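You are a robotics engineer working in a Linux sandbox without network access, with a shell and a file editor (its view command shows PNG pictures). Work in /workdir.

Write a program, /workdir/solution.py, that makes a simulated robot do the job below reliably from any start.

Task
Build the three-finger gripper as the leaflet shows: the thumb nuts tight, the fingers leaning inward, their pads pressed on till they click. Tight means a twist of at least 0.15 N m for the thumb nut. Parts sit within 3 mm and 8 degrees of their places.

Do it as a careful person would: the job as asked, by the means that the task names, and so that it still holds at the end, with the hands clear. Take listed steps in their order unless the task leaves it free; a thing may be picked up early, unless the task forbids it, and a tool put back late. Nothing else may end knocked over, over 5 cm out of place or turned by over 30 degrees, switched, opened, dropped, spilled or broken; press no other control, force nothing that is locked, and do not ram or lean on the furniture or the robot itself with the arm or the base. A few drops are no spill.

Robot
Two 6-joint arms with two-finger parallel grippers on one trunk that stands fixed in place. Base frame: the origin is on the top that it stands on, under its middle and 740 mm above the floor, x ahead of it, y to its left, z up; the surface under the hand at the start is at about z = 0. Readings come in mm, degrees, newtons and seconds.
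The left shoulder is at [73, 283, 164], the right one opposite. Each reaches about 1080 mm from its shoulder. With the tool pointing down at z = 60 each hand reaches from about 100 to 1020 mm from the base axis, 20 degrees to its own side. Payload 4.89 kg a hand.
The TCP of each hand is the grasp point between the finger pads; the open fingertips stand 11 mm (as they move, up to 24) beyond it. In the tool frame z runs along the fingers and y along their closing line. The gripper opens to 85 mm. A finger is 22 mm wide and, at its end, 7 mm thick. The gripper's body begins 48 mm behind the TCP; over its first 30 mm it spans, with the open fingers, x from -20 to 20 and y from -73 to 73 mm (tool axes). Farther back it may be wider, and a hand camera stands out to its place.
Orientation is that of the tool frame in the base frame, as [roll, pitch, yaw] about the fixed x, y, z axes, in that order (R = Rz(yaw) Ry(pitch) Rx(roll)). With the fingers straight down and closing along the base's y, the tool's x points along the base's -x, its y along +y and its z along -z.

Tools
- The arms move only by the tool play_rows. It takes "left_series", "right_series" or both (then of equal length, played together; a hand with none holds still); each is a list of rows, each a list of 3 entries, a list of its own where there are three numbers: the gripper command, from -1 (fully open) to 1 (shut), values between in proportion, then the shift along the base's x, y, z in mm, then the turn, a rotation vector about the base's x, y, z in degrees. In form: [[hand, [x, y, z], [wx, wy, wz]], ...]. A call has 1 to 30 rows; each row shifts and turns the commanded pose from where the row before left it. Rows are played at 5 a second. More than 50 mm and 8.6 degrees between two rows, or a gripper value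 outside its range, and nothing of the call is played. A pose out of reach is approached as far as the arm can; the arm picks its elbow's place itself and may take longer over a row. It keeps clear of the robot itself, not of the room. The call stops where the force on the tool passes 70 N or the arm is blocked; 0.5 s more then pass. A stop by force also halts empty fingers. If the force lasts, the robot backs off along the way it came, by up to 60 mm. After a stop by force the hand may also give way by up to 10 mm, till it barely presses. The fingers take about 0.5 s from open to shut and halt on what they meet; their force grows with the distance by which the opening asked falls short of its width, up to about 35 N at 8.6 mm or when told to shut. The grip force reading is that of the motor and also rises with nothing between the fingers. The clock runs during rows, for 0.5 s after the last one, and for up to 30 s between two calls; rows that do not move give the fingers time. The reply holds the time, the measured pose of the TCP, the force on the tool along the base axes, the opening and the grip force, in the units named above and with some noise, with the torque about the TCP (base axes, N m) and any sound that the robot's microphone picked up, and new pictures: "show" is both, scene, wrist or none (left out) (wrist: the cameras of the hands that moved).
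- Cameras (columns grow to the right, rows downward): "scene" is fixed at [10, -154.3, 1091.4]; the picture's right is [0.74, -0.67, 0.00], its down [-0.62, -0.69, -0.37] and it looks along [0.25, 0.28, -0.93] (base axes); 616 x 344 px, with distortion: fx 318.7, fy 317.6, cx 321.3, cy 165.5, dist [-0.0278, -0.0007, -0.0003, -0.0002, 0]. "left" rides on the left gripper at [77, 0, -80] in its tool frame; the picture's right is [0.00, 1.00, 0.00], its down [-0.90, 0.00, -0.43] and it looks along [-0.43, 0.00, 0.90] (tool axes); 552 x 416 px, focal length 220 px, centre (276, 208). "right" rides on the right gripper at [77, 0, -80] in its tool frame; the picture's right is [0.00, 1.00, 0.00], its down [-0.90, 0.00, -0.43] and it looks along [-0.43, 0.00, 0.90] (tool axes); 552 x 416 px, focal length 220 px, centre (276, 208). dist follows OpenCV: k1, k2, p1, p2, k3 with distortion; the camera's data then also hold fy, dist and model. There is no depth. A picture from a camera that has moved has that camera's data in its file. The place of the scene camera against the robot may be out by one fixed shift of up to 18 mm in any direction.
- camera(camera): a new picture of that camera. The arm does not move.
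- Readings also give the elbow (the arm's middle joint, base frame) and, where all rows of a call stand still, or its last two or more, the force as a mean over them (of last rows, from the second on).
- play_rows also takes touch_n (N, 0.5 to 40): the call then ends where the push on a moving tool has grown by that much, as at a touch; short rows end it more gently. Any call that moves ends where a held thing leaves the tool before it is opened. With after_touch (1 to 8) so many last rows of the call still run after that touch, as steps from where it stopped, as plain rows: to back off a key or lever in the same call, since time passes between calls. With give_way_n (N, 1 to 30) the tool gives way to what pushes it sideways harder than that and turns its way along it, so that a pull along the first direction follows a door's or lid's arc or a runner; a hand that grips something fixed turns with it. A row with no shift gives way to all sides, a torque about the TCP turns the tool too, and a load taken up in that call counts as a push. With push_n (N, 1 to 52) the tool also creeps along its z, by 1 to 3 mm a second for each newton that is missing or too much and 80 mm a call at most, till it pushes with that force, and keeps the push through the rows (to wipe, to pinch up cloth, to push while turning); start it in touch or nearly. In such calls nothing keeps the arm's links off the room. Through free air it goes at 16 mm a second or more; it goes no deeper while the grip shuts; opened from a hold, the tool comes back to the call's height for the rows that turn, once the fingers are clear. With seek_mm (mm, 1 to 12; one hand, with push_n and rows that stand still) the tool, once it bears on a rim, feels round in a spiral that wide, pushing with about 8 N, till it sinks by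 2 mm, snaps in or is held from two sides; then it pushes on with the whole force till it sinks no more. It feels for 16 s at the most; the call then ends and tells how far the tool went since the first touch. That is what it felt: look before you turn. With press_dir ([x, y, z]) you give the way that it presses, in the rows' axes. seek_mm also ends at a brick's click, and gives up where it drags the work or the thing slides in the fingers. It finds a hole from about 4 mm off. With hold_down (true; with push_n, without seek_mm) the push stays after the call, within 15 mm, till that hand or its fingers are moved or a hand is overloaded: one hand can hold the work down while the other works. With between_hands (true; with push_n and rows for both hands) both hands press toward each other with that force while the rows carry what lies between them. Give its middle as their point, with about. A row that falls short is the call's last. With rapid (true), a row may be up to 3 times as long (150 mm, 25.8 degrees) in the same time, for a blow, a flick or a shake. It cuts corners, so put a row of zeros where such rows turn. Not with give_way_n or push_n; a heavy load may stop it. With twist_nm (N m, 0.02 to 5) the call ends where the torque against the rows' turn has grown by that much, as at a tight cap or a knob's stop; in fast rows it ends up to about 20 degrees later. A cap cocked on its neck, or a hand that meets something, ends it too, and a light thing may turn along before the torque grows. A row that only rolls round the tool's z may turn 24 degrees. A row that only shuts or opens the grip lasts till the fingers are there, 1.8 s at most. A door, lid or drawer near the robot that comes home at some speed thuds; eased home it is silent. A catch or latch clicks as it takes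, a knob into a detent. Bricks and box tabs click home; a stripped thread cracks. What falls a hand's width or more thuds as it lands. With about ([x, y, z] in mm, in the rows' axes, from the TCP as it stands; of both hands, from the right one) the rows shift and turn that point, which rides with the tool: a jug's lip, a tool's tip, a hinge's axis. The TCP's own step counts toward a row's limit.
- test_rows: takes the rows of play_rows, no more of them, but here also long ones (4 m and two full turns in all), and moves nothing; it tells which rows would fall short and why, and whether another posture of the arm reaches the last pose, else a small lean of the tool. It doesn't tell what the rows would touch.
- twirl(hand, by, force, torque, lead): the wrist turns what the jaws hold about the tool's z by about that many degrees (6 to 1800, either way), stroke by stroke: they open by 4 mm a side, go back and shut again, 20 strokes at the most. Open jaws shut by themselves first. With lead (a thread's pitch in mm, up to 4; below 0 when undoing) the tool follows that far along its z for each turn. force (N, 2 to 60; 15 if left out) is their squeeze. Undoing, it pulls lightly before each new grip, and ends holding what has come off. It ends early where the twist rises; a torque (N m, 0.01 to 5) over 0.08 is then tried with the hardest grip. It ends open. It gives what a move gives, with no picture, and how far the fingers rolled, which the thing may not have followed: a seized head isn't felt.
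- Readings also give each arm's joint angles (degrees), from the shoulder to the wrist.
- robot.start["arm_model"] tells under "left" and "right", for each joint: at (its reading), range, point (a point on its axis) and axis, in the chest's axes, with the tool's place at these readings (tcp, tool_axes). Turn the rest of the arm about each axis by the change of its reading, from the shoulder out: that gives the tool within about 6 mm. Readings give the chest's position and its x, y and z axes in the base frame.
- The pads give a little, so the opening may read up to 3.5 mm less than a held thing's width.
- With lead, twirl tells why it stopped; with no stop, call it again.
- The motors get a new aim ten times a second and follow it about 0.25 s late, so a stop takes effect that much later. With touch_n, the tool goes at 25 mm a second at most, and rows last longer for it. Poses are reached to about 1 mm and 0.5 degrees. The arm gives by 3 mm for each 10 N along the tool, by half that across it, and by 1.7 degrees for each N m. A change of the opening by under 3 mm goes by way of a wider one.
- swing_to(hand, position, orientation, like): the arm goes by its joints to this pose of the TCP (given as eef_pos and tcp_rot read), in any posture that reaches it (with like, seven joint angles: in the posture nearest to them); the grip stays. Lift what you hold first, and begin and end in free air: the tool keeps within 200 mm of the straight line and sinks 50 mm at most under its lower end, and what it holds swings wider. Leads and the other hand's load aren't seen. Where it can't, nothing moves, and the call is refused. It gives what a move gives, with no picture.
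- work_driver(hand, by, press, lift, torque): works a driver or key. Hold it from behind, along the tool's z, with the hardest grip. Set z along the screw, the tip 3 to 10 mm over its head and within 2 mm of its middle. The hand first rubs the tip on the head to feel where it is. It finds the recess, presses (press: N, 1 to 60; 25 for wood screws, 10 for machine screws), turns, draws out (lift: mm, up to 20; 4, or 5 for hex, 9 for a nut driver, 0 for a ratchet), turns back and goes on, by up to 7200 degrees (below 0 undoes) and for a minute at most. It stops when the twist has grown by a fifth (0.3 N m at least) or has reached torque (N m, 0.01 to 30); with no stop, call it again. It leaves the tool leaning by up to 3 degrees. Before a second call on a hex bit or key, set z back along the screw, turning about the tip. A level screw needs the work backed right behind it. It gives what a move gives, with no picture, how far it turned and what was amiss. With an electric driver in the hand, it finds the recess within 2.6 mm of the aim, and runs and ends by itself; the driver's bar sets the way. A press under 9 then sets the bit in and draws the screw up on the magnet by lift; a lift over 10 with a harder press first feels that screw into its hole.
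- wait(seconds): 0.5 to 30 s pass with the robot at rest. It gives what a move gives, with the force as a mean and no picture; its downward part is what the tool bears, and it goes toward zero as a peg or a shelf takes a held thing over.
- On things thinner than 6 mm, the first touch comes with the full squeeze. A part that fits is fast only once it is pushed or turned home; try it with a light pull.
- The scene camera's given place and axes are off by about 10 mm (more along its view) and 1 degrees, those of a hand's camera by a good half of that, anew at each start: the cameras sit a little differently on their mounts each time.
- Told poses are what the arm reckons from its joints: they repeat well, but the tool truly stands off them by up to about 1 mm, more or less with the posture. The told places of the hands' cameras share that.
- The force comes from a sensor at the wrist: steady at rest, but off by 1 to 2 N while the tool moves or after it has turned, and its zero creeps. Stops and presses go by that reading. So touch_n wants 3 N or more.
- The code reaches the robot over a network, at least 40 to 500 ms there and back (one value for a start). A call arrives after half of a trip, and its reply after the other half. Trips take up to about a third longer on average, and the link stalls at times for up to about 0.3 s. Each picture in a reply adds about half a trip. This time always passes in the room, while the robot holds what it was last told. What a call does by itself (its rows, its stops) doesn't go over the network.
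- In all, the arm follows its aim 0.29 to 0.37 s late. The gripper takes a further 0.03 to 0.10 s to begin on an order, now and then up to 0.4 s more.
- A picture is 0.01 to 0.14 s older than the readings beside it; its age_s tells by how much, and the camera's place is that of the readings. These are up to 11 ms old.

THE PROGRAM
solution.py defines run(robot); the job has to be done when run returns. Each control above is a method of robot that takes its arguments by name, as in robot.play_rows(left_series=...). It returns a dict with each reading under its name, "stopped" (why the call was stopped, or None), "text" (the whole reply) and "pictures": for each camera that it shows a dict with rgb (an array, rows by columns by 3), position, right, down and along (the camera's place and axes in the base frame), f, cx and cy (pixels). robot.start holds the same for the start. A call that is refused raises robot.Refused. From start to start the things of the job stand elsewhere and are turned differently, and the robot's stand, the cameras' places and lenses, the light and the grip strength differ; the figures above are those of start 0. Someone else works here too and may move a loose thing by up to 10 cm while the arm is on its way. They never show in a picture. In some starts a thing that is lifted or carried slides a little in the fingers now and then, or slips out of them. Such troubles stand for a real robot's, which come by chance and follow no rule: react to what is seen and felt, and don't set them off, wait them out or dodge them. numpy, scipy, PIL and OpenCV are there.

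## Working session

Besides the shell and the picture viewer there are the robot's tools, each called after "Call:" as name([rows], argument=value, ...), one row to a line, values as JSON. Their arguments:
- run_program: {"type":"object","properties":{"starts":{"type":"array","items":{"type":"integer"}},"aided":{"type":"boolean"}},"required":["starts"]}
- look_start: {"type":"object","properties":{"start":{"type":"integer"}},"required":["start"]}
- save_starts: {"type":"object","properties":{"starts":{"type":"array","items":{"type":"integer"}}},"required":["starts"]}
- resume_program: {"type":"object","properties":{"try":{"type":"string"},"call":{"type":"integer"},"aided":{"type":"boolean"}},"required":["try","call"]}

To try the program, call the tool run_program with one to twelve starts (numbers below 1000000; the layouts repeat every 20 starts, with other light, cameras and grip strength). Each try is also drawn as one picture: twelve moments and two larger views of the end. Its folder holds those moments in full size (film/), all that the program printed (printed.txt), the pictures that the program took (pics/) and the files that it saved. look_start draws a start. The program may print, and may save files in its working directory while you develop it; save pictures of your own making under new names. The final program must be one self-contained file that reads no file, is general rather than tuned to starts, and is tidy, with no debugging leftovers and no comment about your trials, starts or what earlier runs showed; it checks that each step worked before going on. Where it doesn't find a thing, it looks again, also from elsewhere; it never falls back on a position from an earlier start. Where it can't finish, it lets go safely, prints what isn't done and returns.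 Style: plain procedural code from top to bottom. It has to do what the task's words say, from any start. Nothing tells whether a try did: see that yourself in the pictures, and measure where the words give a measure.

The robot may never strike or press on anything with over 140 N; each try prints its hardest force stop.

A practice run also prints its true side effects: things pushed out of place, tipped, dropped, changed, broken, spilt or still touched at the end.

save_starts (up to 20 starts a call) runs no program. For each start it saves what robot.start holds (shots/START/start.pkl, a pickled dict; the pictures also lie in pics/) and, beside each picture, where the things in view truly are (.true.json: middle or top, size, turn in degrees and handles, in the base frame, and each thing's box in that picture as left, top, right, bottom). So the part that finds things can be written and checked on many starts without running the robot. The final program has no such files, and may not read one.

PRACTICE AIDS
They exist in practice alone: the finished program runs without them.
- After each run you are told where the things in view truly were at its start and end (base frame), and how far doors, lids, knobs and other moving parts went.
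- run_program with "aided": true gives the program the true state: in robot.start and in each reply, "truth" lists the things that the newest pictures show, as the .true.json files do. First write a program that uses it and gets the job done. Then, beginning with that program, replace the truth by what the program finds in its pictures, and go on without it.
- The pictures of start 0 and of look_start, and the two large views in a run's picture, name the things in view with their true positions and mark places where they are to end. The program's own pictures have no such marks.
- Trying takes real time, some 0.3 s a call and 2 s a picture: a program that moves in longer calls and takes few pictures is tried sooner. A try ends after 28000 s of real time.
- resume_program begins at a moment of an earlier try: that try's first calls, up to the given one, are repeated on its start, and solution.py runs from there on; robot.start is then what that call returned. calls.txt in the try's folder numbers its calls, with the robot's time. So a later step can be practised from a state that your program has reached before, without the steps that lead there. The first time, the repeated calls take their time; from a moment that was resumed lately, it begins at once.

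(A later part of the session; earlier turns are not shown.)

View /workdir/tmp/sc0.png

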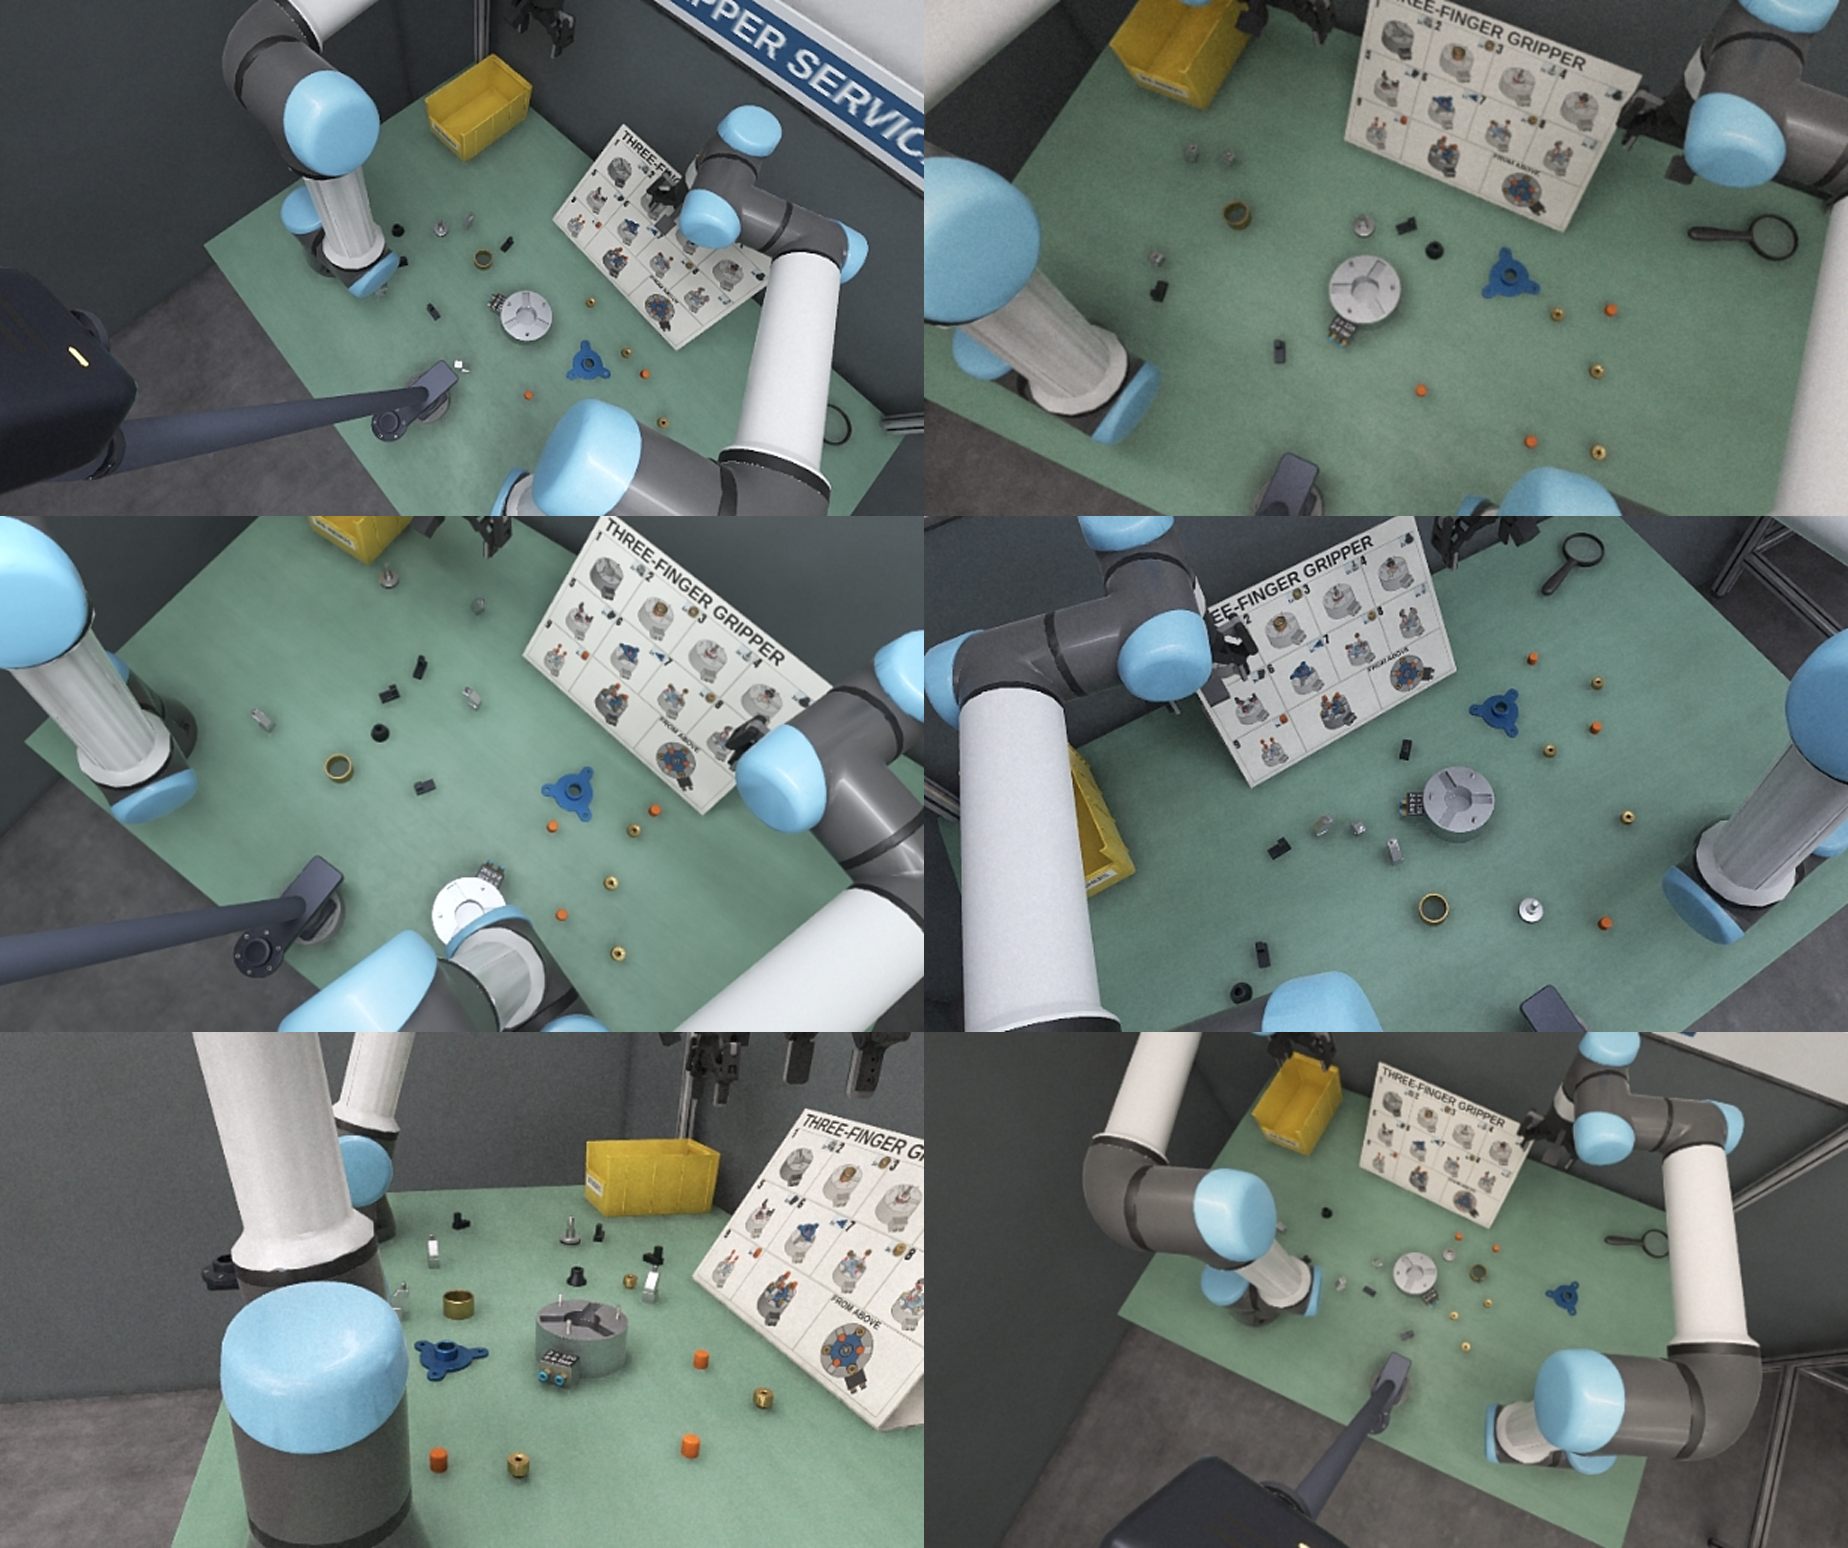

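```bash
cd /workdir; mkdir -p dev; cat > dev/base.py <<'EOF'
import math, pickle, json
import numpy as np
import cv2
from scipy.spatial.transform import Rotation as Rot

S = {}
def note(r):
    S['r'] = r
    return r
def pose(h):
    r = S['r']
    return np.array(r[h + '_eef_pos'], float), Rot.from_euler('xyz', r[h + '_tcp_rot'], degrees=True).as_matrix()
def rz(a):
    return Rot.from_euler('z', a, degrees=True).as_matrix()
def down(yaw, tilt=0):
    return rz(yaw) @ Rot.from_euler('y', -tilt, degrees=True).as_matrix() @ np.diag([-1., 1, -1])
def rows_to(p0, R0, p1, R1, g, step=45, turn=8):
    w = Rot.from_matrix(R1 @ R0.T).as_rotvec(degrees=True)
    d = np.array(p1, float) - p0
    n = max(1, math.ceil(np.linalg.norm(d) / step), math.ceil(np.linalg.norm(w) / turn))
    return [[g, list(map(float, d / n)), list(map(float, w / n))]] * n
def play(h, rows, **kw):
    for i in range(0, len(rows), 30):
        r = note(S['robot'].play_rows(**{h + '_series': rows[i:i + 30]}, **kw))
        if r['stopped']:
            print('STOP', r['stopped'])
            break
    return r
def go(h, p, R=None, g=None, step=45, **kw):
    p0, R0 = pose(h)
    if g is not None: S[h + 'g'] = g
    return play(h, rows_to(p0, R0, p, R0 if R is None else R, S[h + 'g'], step), **kw)
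def begin(robot):
    S['robot'] = robot; S['r'] = robot.start; S['leftg'] = S['rightg'] = -1; S['shots'] = []
def snap(h, tag=''):
    r = S['robot'].camera(camera=h)
    pic = r['pictures'][h]
    pic['tag'] = tag; pic['hand'] = h
    if h != 'scene': pic['pose'] = pose(h)
    pic['truth'] = r.get('truth')
    S['shots'].append(pic)
    return r
def dump():
    pickle.dump(S['shots'], open('shots.pkl', 'wb'))
CAM = np.array([77., 0, -80]); ALONG = np.array([-0.4313, 0, 0.9022])
def view(h, target, yaw, tilt, dist, tag=''):
    R = down(yaw, tilt)
    p = np.array(target) - R @ (CAM + ALONG * dist)
    go(h, p, R)
    return snap(h, tag)
EOF
cat > dev/e1.py <<'EOF'
def run(robot):
    begin(robot)
    print(robot.start.get('truth'))
    go('right', [400, -99, 330])
    go('right', [400, -99, 330], down(0, 35))
    for (x, z) in [(585, 195), (550, 130), (520, 80)]:
        for y in [60, -60, -180]:
            r = view('right', [x, y, z], 0, 35 if z > 100 else 20, 175, 'leaf')
            print(r.keys()); print(S['r']['text'])
    print(r['text'])
    go('right', [350, -99, 250], down(0))
    dump()
EOF
cat dev/base.py dev/e1.py > solution.py
```

```text
(no output)
```

Call:
run_program(starts=[0], aided=true)

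```text
start 0: the program ran to its end; ended at 25 s after 21 calls; force stops 0; side effects: none; picture: runs/003_start0/film.png
truly, at the start (base frame, mm): gripper housing middle [265.0, -2.0, 35.0], turned 138.0 degrees; cylinder liner middle [303.0, 157.0, 14.0], turned -131.0 degrees; piston middle [282.0, 289.0, 26.0], turned -153.0 degrees; wedge cone middle [200.0, 358.0, 12.0], turned 100.0 degrees; cover plate middle [301.0, -177.0, 10.0], turned 80.0 degrees; sliding jaw middle [133.0, 138.0, 16.0], turned 176.0 degrees; gripper finger middle [344.0, 255.0, 26.0], turned -86.0 degrees; sliding jaw middle [152.0, 286.0, 16.0], turned 62.0 degrees; gripper finger middle [101.0, 0.0, 26.0], turned 41.0 degrees; sliding jaw middle [374.0, 150.0, 16.0], turned 98.0 degrees; gripper finger middle [78.0, 256.0, 26.0], turned -122.0 degrees; thumb nut middle [418.0, -86.0, 9.0], turned 128.0 degrees; finger pad middle [167.0, -139.0, 10.0], turned -147.0 degrees; thumb nut middle [338.0, -370.0, 9.0], turned -53.0 degrees; finger pad middle [388.0, -278.0, 10.0], turned 141.0 degrees; thumb nut middle [392.0, -219.0, 9.0], turned -122.0 degrees
truly, at the end (base frame, mm): gripper housing middle [265.0, -2.0, 35.0], turned 138.0 degrees; cylinder liner middle [303.0, 157.0, 14.0], turned -131.0 degrees; piston middle [282.0, 289.0, 26.0], turned -153.0 degrees; wedge cone middle [200.0, 358.0, 12.0], turned 100.0 degrees; cover plate middle [301.0, -177.0, 10.0], turned 80.0 degrees; sliding jaw middle [133.0, 138.0, 16.0], turned 176.0 degrees; gripper finger middle [344.0, 255.0, 26.0], turned -86.0 degrees; sliding jaw middle [152.0, 286.0, 16.0], turned 62.0 degrees; gripper finger middle [101.0, 0.0, 26.0], turned 41.0 degrees; sliding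 jaw middle [374.0, 150.0, 16.0], turned 98.0 degrees; gripper finger middle [78.0, 256.0, 26.0], turned -122.0 degrees; thumb nut middle [418.0, -86.0, 9.0], turned 128.0 degrees; finger pad middle [167.0, -139.0, 10.0], turned -147.0 degrees; thumb nut middle [338.0, -370.0, 9.0], turned -53.0 degrees; finger pad middle [388.0, -278.0, 10.0], turned 141.0 degrees; thumb nut middle [392.0, -219.0, 9.0], turned -122.0 degrees
64.0]
chest axes: [[1.0, 0.0, 0.0], [0.0, 1.0, 0.0], [0.0, 0.0, 1.0]]
dict_keys(['stopped', 'text', 'taken', 'truth', 'pictures'])
time: 18.4
left_eef_pos: [611.8, 337.8, 361.1]
left_tcp_rot: [180.0, 0.1, 179.9]
left_force: [0.1, 0.3, 0.0]
left_wrist_torque: [-0.04, 0.01, -0.01]
left_grip_width: 85.3
left_grip_force: 0.0
left_joint angles: [-5.4, 6.7, 0.0, 80.8, 87.6, 90.0, -5.5]
left_elbow: [110.1, 418.0, 586.1]
right_eef_pos: [495.5, 60.3, 153.5]
right_tcp_rot: [-179.8, 19.9, 180.0]
right_force: [-1.3, 0.4, 0.7]
right_wrist_torque: [-0.06, -0.14, -0.01]
right_grip_width: 85.3
right_grip_force: 0.1
right_joint angles: [40.8, 20.9, 0.0, 100.8, 136.9, 103.0, 39.0]
right_elbow: [170.0, -315.9, 561.0]
right joints allow a turn about the tool's z of: [130.0, -210.0]
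chest position: [-0.0, -0.1, 164.0]
chest axes: [[1.0, 0.0001, 0.0], [-0.0001, 1.0, 0.0], [0.0, 0.0, 1.0]]
dict_keys(['stopped', 'text', 'taken', 'truth', 'pictures'])
time: 20.3
left_eef_pos: [611.9, 337.3, 361.2]
left_tcp_rot: [180.0, 0.1, 179.9]
left_force: [-0.4, -0.3, 0.1]
left_wrist_torque: [0.03, -0.07, -0.01]
left_grip_width: 85.3
left_grip_force: 0.1
left_joint angles: [-5.4, 6.7, 0.0, 80.8, 87.6, 90.0, -5.5]
left_elbow: [110.1, 418.0, 586.1]
right_eef_pos: [494.6, -60.2, 153.7]
right_tcp_rot: [179.9, 20.0, 180.0]
right_force: [-1.5, 0.5, 0.7]
right_wrist_torque: [-0.1, -0.16, -0.04]
right_grip_width: 85.3
right_grip_force: 0.1
right_joint angles: [30.2, 9.9, 0.0, 116.3, 143.7, 99.8, 28.6]
right_elbow: [120.1, -377.2, 583.1]
right joints allow a turn about the tool's z of: [140.0, -200.0]
chest position: [-0.0, -0.1, 164.0]
chest axes: [[1.0, -0.0001, 0.0], [0.0001, 1.0, 0.0], [0.0, 0.0, 1.0]]
dict_keys(['stopped', 'text', 'taken', 'truth', 'pictures'])
time: 22.3
left_eef_pos: [611.8, 337.6, 361.2]
left_tcp_rot: [180.0, 0.1, 179.9]
left_force: [0.0, -0.1, 0.2]
left_wrist_torque: [0.02, 0.01, 0.0]
left_grip_width: 85.3
left_grip_force: 0.0
left_joint angles: [-5.4, 6.7, 0.0, 80.8, 87.6, 90.0, -5.5]
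left_elbow: [110.1, 418.0, 586.1]
right_eef_pos: [494.9, -180.4, 154.3]
right_tcp_rot: [179.9, 20.0, 180.0]
right_force: [-1.3, 0.9, 0.8]
right_wrist_torque: [-0.15, -0.1, -0.05]
right_grip_width: 85.3
right_grip_force: 0.1
right_joint angles: [15.8, 0.0, 0.0, 127.8, 147.1, 95.2, 14.9]
right_elbow: [58.0, -412.9, 588.9]
right joints allow a turn about the tool's z of: [160.0, -190.0]
chest position: [-0.0, -0.1, 164.0]
chest axes: [[1.0, -0.0001, 0.0], [0.0001, 1.0, 0.0], [0.0, 0.0, 1.0]]
taken
```

```bash
cd /workdir; ls runs/003_start0 runs/003_start0/*/; head -c 2500 runs/003_start0/printed.txt; echo; head -c 1500 runs/003_start0/calls.txt; cat > dev/mont.py <<'EOF'
import pickle,sys,cv2,numpy as np
def mont(ims,out,cols=3,sc=1.0):
    ims=[cv2.resize(i,None,fx=sc,fy=sc,interpolation=cv2.INTER_CUBIC) for i in ims]
    while len(ims)%cols: ims.append(ims[0]*0)
    cv2.imwrite(out,np.vstack([np.hstack(ims[j:j+cols]) for j in range(0,len(ims),cols)])[:,:,::-1])
EOF
python3 -c "
import sys;sys.path.insert(0,'dev')
from mont import *
s=pickle.load(open('runs/003_start0/shots.pkl','rb'))
mont([np.ascontiguousarray(p['rgb'][::-1,::-1]) for p in s],'tmp/a.png',3,1.2)
"
```

```text
runs/003_start0:
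calls.txt
film
film.png
pics
printed.txt
shots.pkl
solution.py

runs/003_start0/film/:
00_0s.png
01_0s.png
02_6s.png
03_6s.png
04_12s.png
05_12s.png
06_18s.png
07_18s.png
08_25s.png
09_25s.png
10_25s.png
11_25s.png

runs/003_start0/pics/:
000_left.json
000_left.png
000_right.json
000_right.png
000_scene.json
000_scene.png
005_right.json
005_right.png
007_right.json
007_right.png
009_right.json
009_right.png
012_right.json
012_right.png
014_right.json
014_right.png
016_right.json
016_right.png
019_right.json
019_right.png
021_right.json
021_right.png
023_right.json
023_right.png
[{'name': 'gripper housing', 'centre': [265.0, -2.0, 35.0], 'size': [144.0, 116.0, 69.0], 'yaw': 138.0, 'tilt': 0, 'foot_top_z': [0.0, 69.0]}, {'name': 'cylinder liner', 'centre': [303.0, 157.0, 14.0], 'size': [44.0, 44.0, 28.0], 'yaw': -131.0, 'tilt': 0, 'foot_top_z': [0.0, 28.0]}, {'name': 'piston', 'centre': [282.0, 289.0, 26.0], 'size': [37.0, 37.0, 52.0], 'yaw': -153.0, 'tilt': 0, 'foot_top_z': [0.0, 53.0]}, {'name': 'wedge cone', 'centre': [200.0, 358.0, 12.0], 'size': [32.0, 32.0, 24.0], 'yaw': 100.0, 'tilt': 0, 'foot_top_z': [0.0, 24.0]}, {'name': 'cover plate', 'centre': [301.0, -177.0, 10.0], 'size': [96.0, 88.0, 19.0], 'yaw': 80.0, 'tilt': 0, 'foot_top_z': [0.0, 19.0]}, {'name': 'sliding jaw', 'centre': [133.0, 138.0, 16.0], 'size': [16.0, 34.0, 32.0], 'yaw': 176.0, 'tilt': 0, 'foot_top_z': [0.0, 32.0]}, {'name': 'gripper finger', 'centre': [344.0, 255.0, 26.0], 'size': [18.0, 31.0, 52.0], 'yaw': -86.0, 'tilt': 0, 'foot_top_z': [0.0, 52.0]}, {'name': 'sliding jaw', 'centre': [152.0, 286.0, 16.0], 'size': [16.0, 34.0, 32.0], 'yaw': 62.0, 'tilt': 0, 'foot_top_z': [0.0, 32.0]}, {'name': 'gripper finger', 'centre': [101.0, 0.0, 26.0], 'size': [18.0, 31.0, 52.0], 'yaw': 41.0, 'tilt': 0, 'foot_top_z':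 [0.0, 52.0]}, {'name': 'sliding jaw', 'centre': [374.0, 150.0, 16.0], 'size': [16.0, 34.0, 32.0], 'yaw': 98.0, 'tilt': 0, 'foot_top_z': [0.0, 32.0]}, {'name': 'gripper finger', 'centre': [78.0, 256.0, 26.0], 'size': [18.0, 31.0, 52.0], 'yaw': -122.0, 'tilt': 0, 'foot_top_z': [0.0, 52.0]}, {'name': 'thumb nut', 'centre': [418.0, -86.0, 9.0], 'size': [21.0, 21.0, 18.0], 'yaw': 128.0, 'tilt': 0, 'foot_top_z': [0.0, 18.0]}, {'name': 'finger pad', 'centre': [167.0, -139.0, 10.0], 'size': [17.0, 17.0, 19.0], 'yaw': -147.0, 'tilt': 0, 'foot_top_z': [0.0, 19.0]}, {'name': 'thumb nut', 'centre': [338.0, -370.0, 9.0], 'size': [21.0, 21.0, 18.0], 'yaw': -53.0, 'tilt': 0, 'foot_top_z': [0.0, 18.0]}, {'name': 'finger pad', 'centre': [388.0, -278.0, 10.0], 'size': [17.0, 17.0, 19.0], 'yaw': 141.0, 'tilt': 0, 'foot_top_z': [0.0, 19.0]}, {'name': 'thumb nut', 'centre': [392.0, -219.0, 9.0], 'size': [21.0, 21.0, 18.0], 'yaw': -122.0, 'tilt': 0, 'foot_top_z': [0.0, 18.0]}]
dict_keys(['stopped', 'text', 'taken', 'truth', 'pictures'])
time: 5.5
left_eef_pos: [611.9, 338.0, 361.2]
left_tcp_rot: [180.0, 0.1, 179.9]
left_force: [-0.2, -0.1, -0.1]
left_wrist_torque: [0.02, -0.04, -0.01]
left_grip_width: 85.3
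left_grip_force: 0.1
left_joint angles: [-5.4, 6.7, 0.0, 80.8, 87.6, 9
1 1.6 s play_rows
2 3.5 s play_rows
3 5.5 s play_rows
4 5.8 s camera
5 7.5 s play_rows
6 7.7 s camera
7 9.4 s play_rows
8 9.7 s camera
9 11.9 s play_rows
10 12.2 s camera
11 13.8 s play_rows
12 14.1 s camera
13 15.7 s play_rows
14 16.0 s camera
15 18.4 s play_rows
16 18.7 s camera
17 20.3 s play_rows
18 20.7 s camera
19 22.3 s play_rows
20 22.6 s camera
21 24.6 s play_rows
```

View /workdir/tmp/a.png

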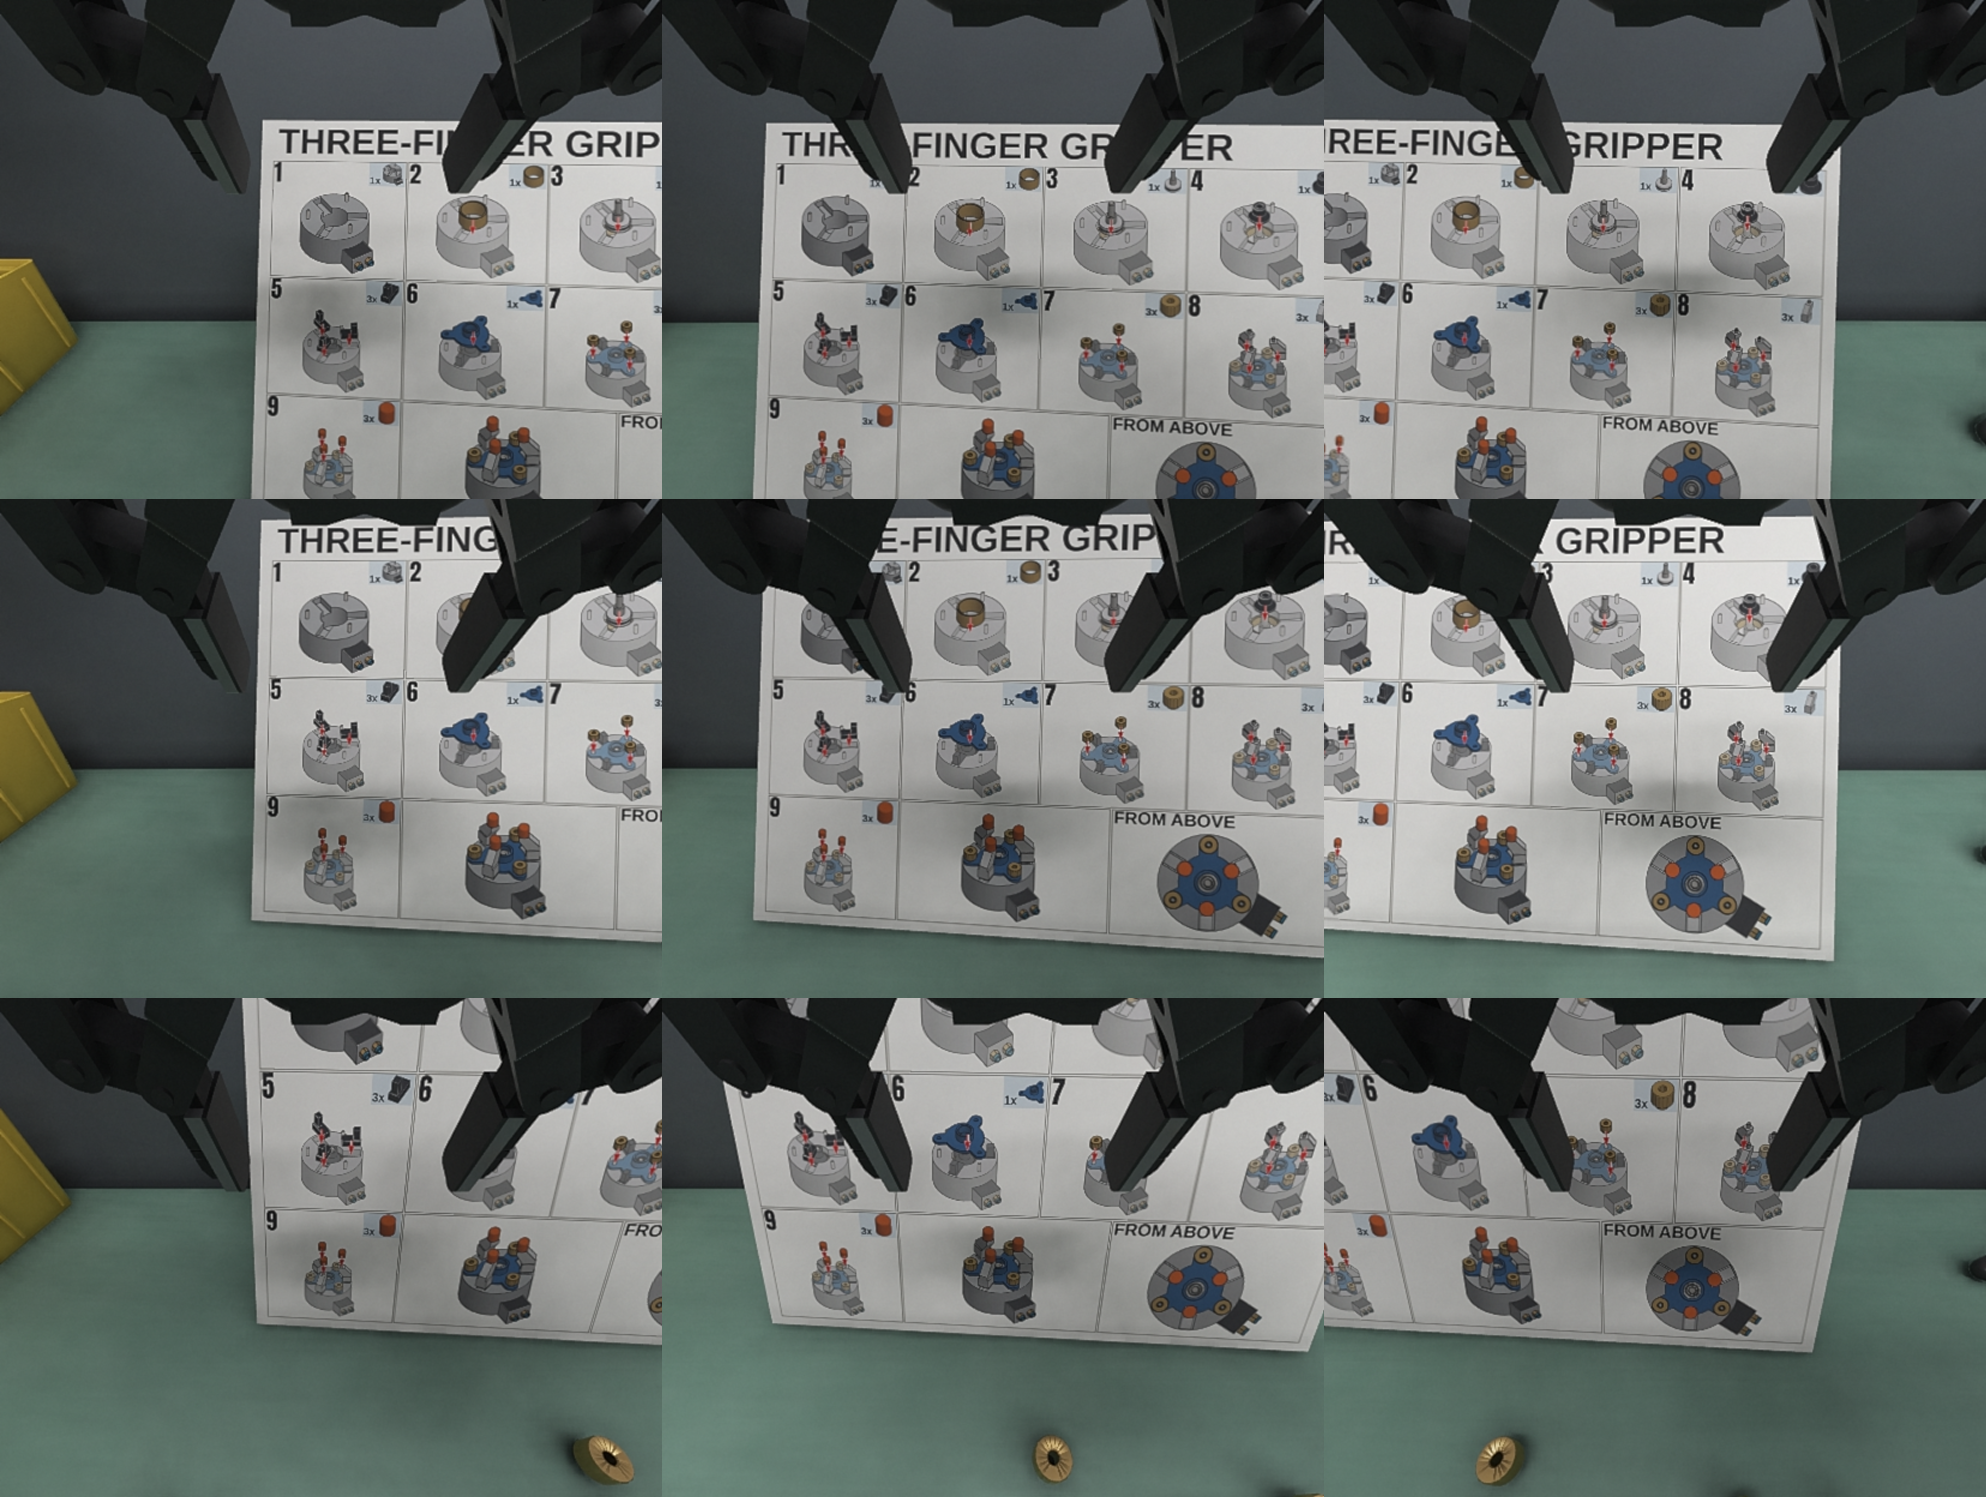

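View /workdir/runs/003_start0/film.png

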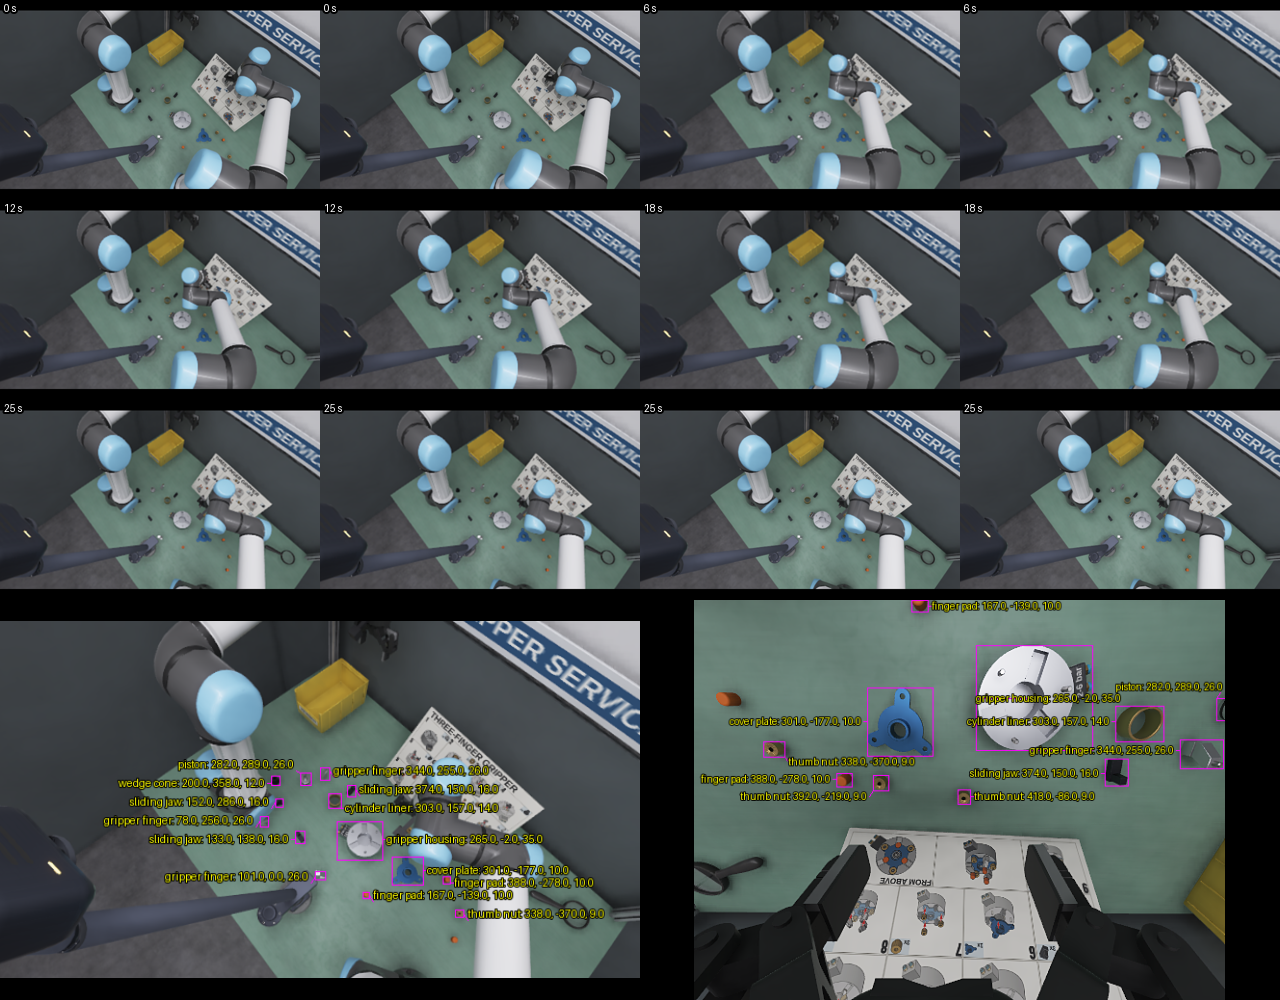

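```bash
cd /workdir; python3 -c "
import sys;sys.path.insert(0,'dev')
from mont import *
s=pickle.load(open('runs/003_start0/shots.pkl','rb'))
I=[np.ascontiguousarray(p['rgb'][::-1,::-1]) for p in s]
def c(i,x,y): return I[i][y:y+120,x:x+130]
mont([c(5,295,50),c(6,218,60),c(8,298,62),c(6,218,170),c(7,215,175),c(8,250,180)],'tmp/a.png',3,4)
"
cat > dev/e2.py <<'EOF'
def run(robot):
    begin(robot)
    T = robot.start['truth']
    def get(n, k=0): return [t for t in T if t['name'].endswith(n)][k]
    go('left', [400, 300, 330]); go('right', [400, -300, 330])
    for h, n, k in [('left','liner',0),('left','finger',1),('left','jaw',0),('left','piston',0),('right','cone',0),('right','housing',0),('right','plate',0),('right','nut',0),('right','pad',0)]:
        t = get(n, k)
        c = np.array(t['centre'])
        if n == 'cone': go('left', [400, 450, 300], down(0))
        top = t['foot_top_z'][1]
        p = pose(h)[0]
        go(h, [p[0], p[1], 200], down(0))
        go(h, [c[0], c[1], 200], down(0))
        for yaw in [-90, -45, 0, 45, 90]:
            R = down(yaw)
            z = max(top + 20, 95 if n in ('piston', 'cone') else 50, 75 if n=='liner' else 0)
            go(h, [c[0], c[1], z], R); snap(h, n)
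            if yaw in (-90, 0, 90):
                d = R @ np.array([-65., 0, 0])
                z = max(z, 95) if n in ('piston', 'cone','jaw') else z
                if n in ('piston','cone','plate') and yaw==0: continue
                go(h, [c[0]+d[0], c[1]+d[1], z], R); snap(h, n)
    dump()
EOF
cat dev/base.py dev/e2.py > solution.py
```

```text
(no output)
```

View /workdir/tmp/a.png

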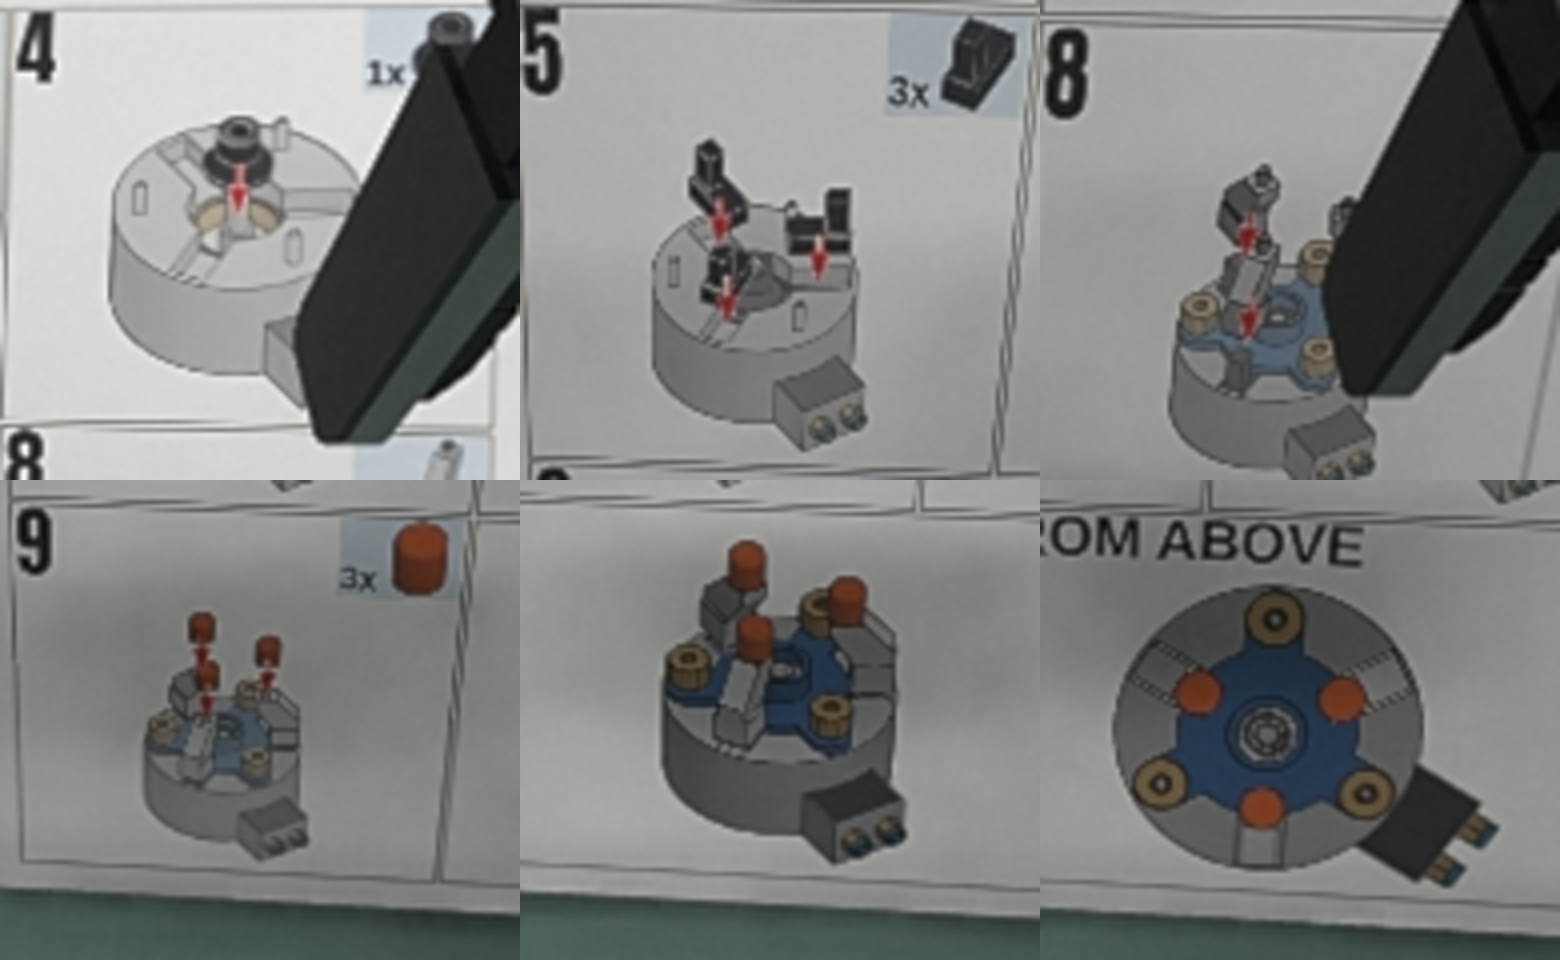

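Call:
run_program(starts=[1], aided=true)

```text
start 1: the program ran to its end; ended at 240 s after 159 calls; force stops 0; side effects: none; picture: runs/004_start1/film.png
truly, at the start (base frame, mm): gripper housing middle [327.0, 25.0, 35.0], turned -158.0 degrees; cylinder liner middle [387.0, 290.0, 14.0], turned -129.0 degrees; piston middle [454.0, 83.0, 26.0], turned 89.0 degrees; wedge cone middle [462.0, -44.0, 12.0], turned 51.0 degrees; cover plate middle [474.0, -171.0, 10.0], turned -62.0 degrees; sliding jaw middle [204.0, 119.0, 16.0], turned 116.0 degrees; gripper finger middle [460.0, 417.0, 26.0], turned -164.0 degrees; sliding jaw middle [219.0, 348.0, 16.0], turned -77.0 degrees; gripper finger middle [264.0, 375.0, 26.0], turned 173.0 degrees; sliding jaw middle [482.0, 16.0, 16.0], turned 43.0 degrees; gripper finger middle [476.0, 352.0, 26.0], turned 166.0 degrees; thumb nut middle [368.0, -355.0, 9.0], turned -179.0 degrees; finger pad middle [228.0, -294.0, 10.0], turned 97.0 degrees; thumb nut middle [251.0, -393.0, 9.0], turned -41.0 degrees; finger pad middle [473.0, -347.0, 10.0], turned -42.0 degrees; thumb nut middle [432.0, -269.0, 9.0], turned -141.0 degrees
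truly, at the end (base frame, mm): gripper housing middle [327.0, 25.0, 35.0], turned -158.0 degrees; cylinder liner middle [387.0, 290.0, 14.0], turned -129.0 degrees; piston middle [547.0, 59.0, 26.0], turned 89.0 degrees; wedge cone middle [462.0, -44.0, 12.0], turned 51.0 degrees; cover plate middle [474.0, -171.0, 10.0], turned -62.0 degrees; sliding jaw middle [204.0, 119.0, 16.0], turned 116.0 degrees; gripper finger middle [460.0, 417.0, 26.0], turned -164.0 degrees; sliding jaw middle [219.0, 348.0, 16.0], turned -77.0 degrees; gripper finger middle [264.0, 375.0, 26.0], turned 173.0 degrees; sliding jaw middle [482.0, 16.0, 16.0], turned 43.0 degrees; gripper finger middle [476.0, 352.0, 26.0], turned 166.0 degrees; thumb nut middle [368.0, -355.0, 9.0], turned -179.0 degrees; finger pad middle [228.0, -294.0, 10.0], turned 97.0 degrees; thumb nut middle [251.0, -393.0, 9.0], turned -41.0 degrees; finger pad middle [473.0, -347.0, 10.0], turned -42.0 degrees; thumb nut middle [432.0, -269.0, 9.0], turned -141.0 degrees
```

```bash
cd /workdir; python3 -c "
import sys;sys.path.insert(0,'dev')
from mont import *
s=pickle.load(open('runs/004_start1/shots.pkl','rb'))
T=s[0]['truth']
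print([(i,p['tag']) for i,p in enumerate(s)])
def proj(p,X):
    d=np.array(X)-p['position']; z=d@p['along']; return p['cx']+p['f']*(d@p['right'])/z,p['cy']+p['f']*(d@p['down'])/z
def crop(p,X,r):
    u,v=proj(p,X); return cv2.getRectSubPix(p['rgb'],(2*r,2*r),(float(u),float(v)))
def get(n,k=0): return [t for t in T if t['name'].endswith(n)][k]['centre']
mont([crop(p,get(p['tag'],1 if p['tag']=='finger' else 0),56) for p in s if p['tag'] in('finger','jaw')],'tmp/a.png',4,3.2)
mont([crop(p,get(p['tag']),140) for p in s if p['tag'] in('housing',)][:6],'tmp/b.png',3,1.8)
"
```

```text
[(0, 'liner'), (1, 'liner'), (2, 'liner'), (3, 'liner'), (4, 'liner'), (5, 'liner'), (6, 'liner'), (7, 'liner'), (8, 'finger'), (9, 'finger'), (10, 'finger'), (11, 'finger'), (12, 'finger'), (13, 'finger'), (14, 'finger'), (15, 'finger'), (16, 'jaw'), (17, 'jaw'), (18, 'jaw'), (19, 'jaw'), (20, 'jaw'), (21, 'jaw'), (22, 'jaw'), (23, 'jaw'), (24, 'piston'), (25, 'piston'), (26, 'piston'), (27, 'piston'), (28, 'piston'), (29, 'piston'), (30, 'piston'), (31, 'cone'), (32, 'cone'), (33, 'cone'), (34, 'cone'), (35, 'cone'), (36, 'cone'), (37, 'cone'), (38, 'housing'), (39, 'housing'), (40, 'housing'), (41, 'housing'), (42, 'housing'), (43, 'housing'), (44, 'housing'), (45, 'housing'), (46, 'plate'), (47, 'plate'), (48, 'plate'), (49, 'plate'), (50, 'plate'), (51, 'plate'), (52, 'plate'), (53, 'nut'), (54, 'nut'), (55, 'nut'), (56, 'nut'), (57, 'nut'), (58, 'nut'), (59, 'nut'), (60, 'nut'), (61, 'pad'), (62, 'pad'), (63, 'pad'), (64, 'pad'), (65, 'pad'), (66, 'pad'), (67, 'pad'), (68, 'pad')]
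```

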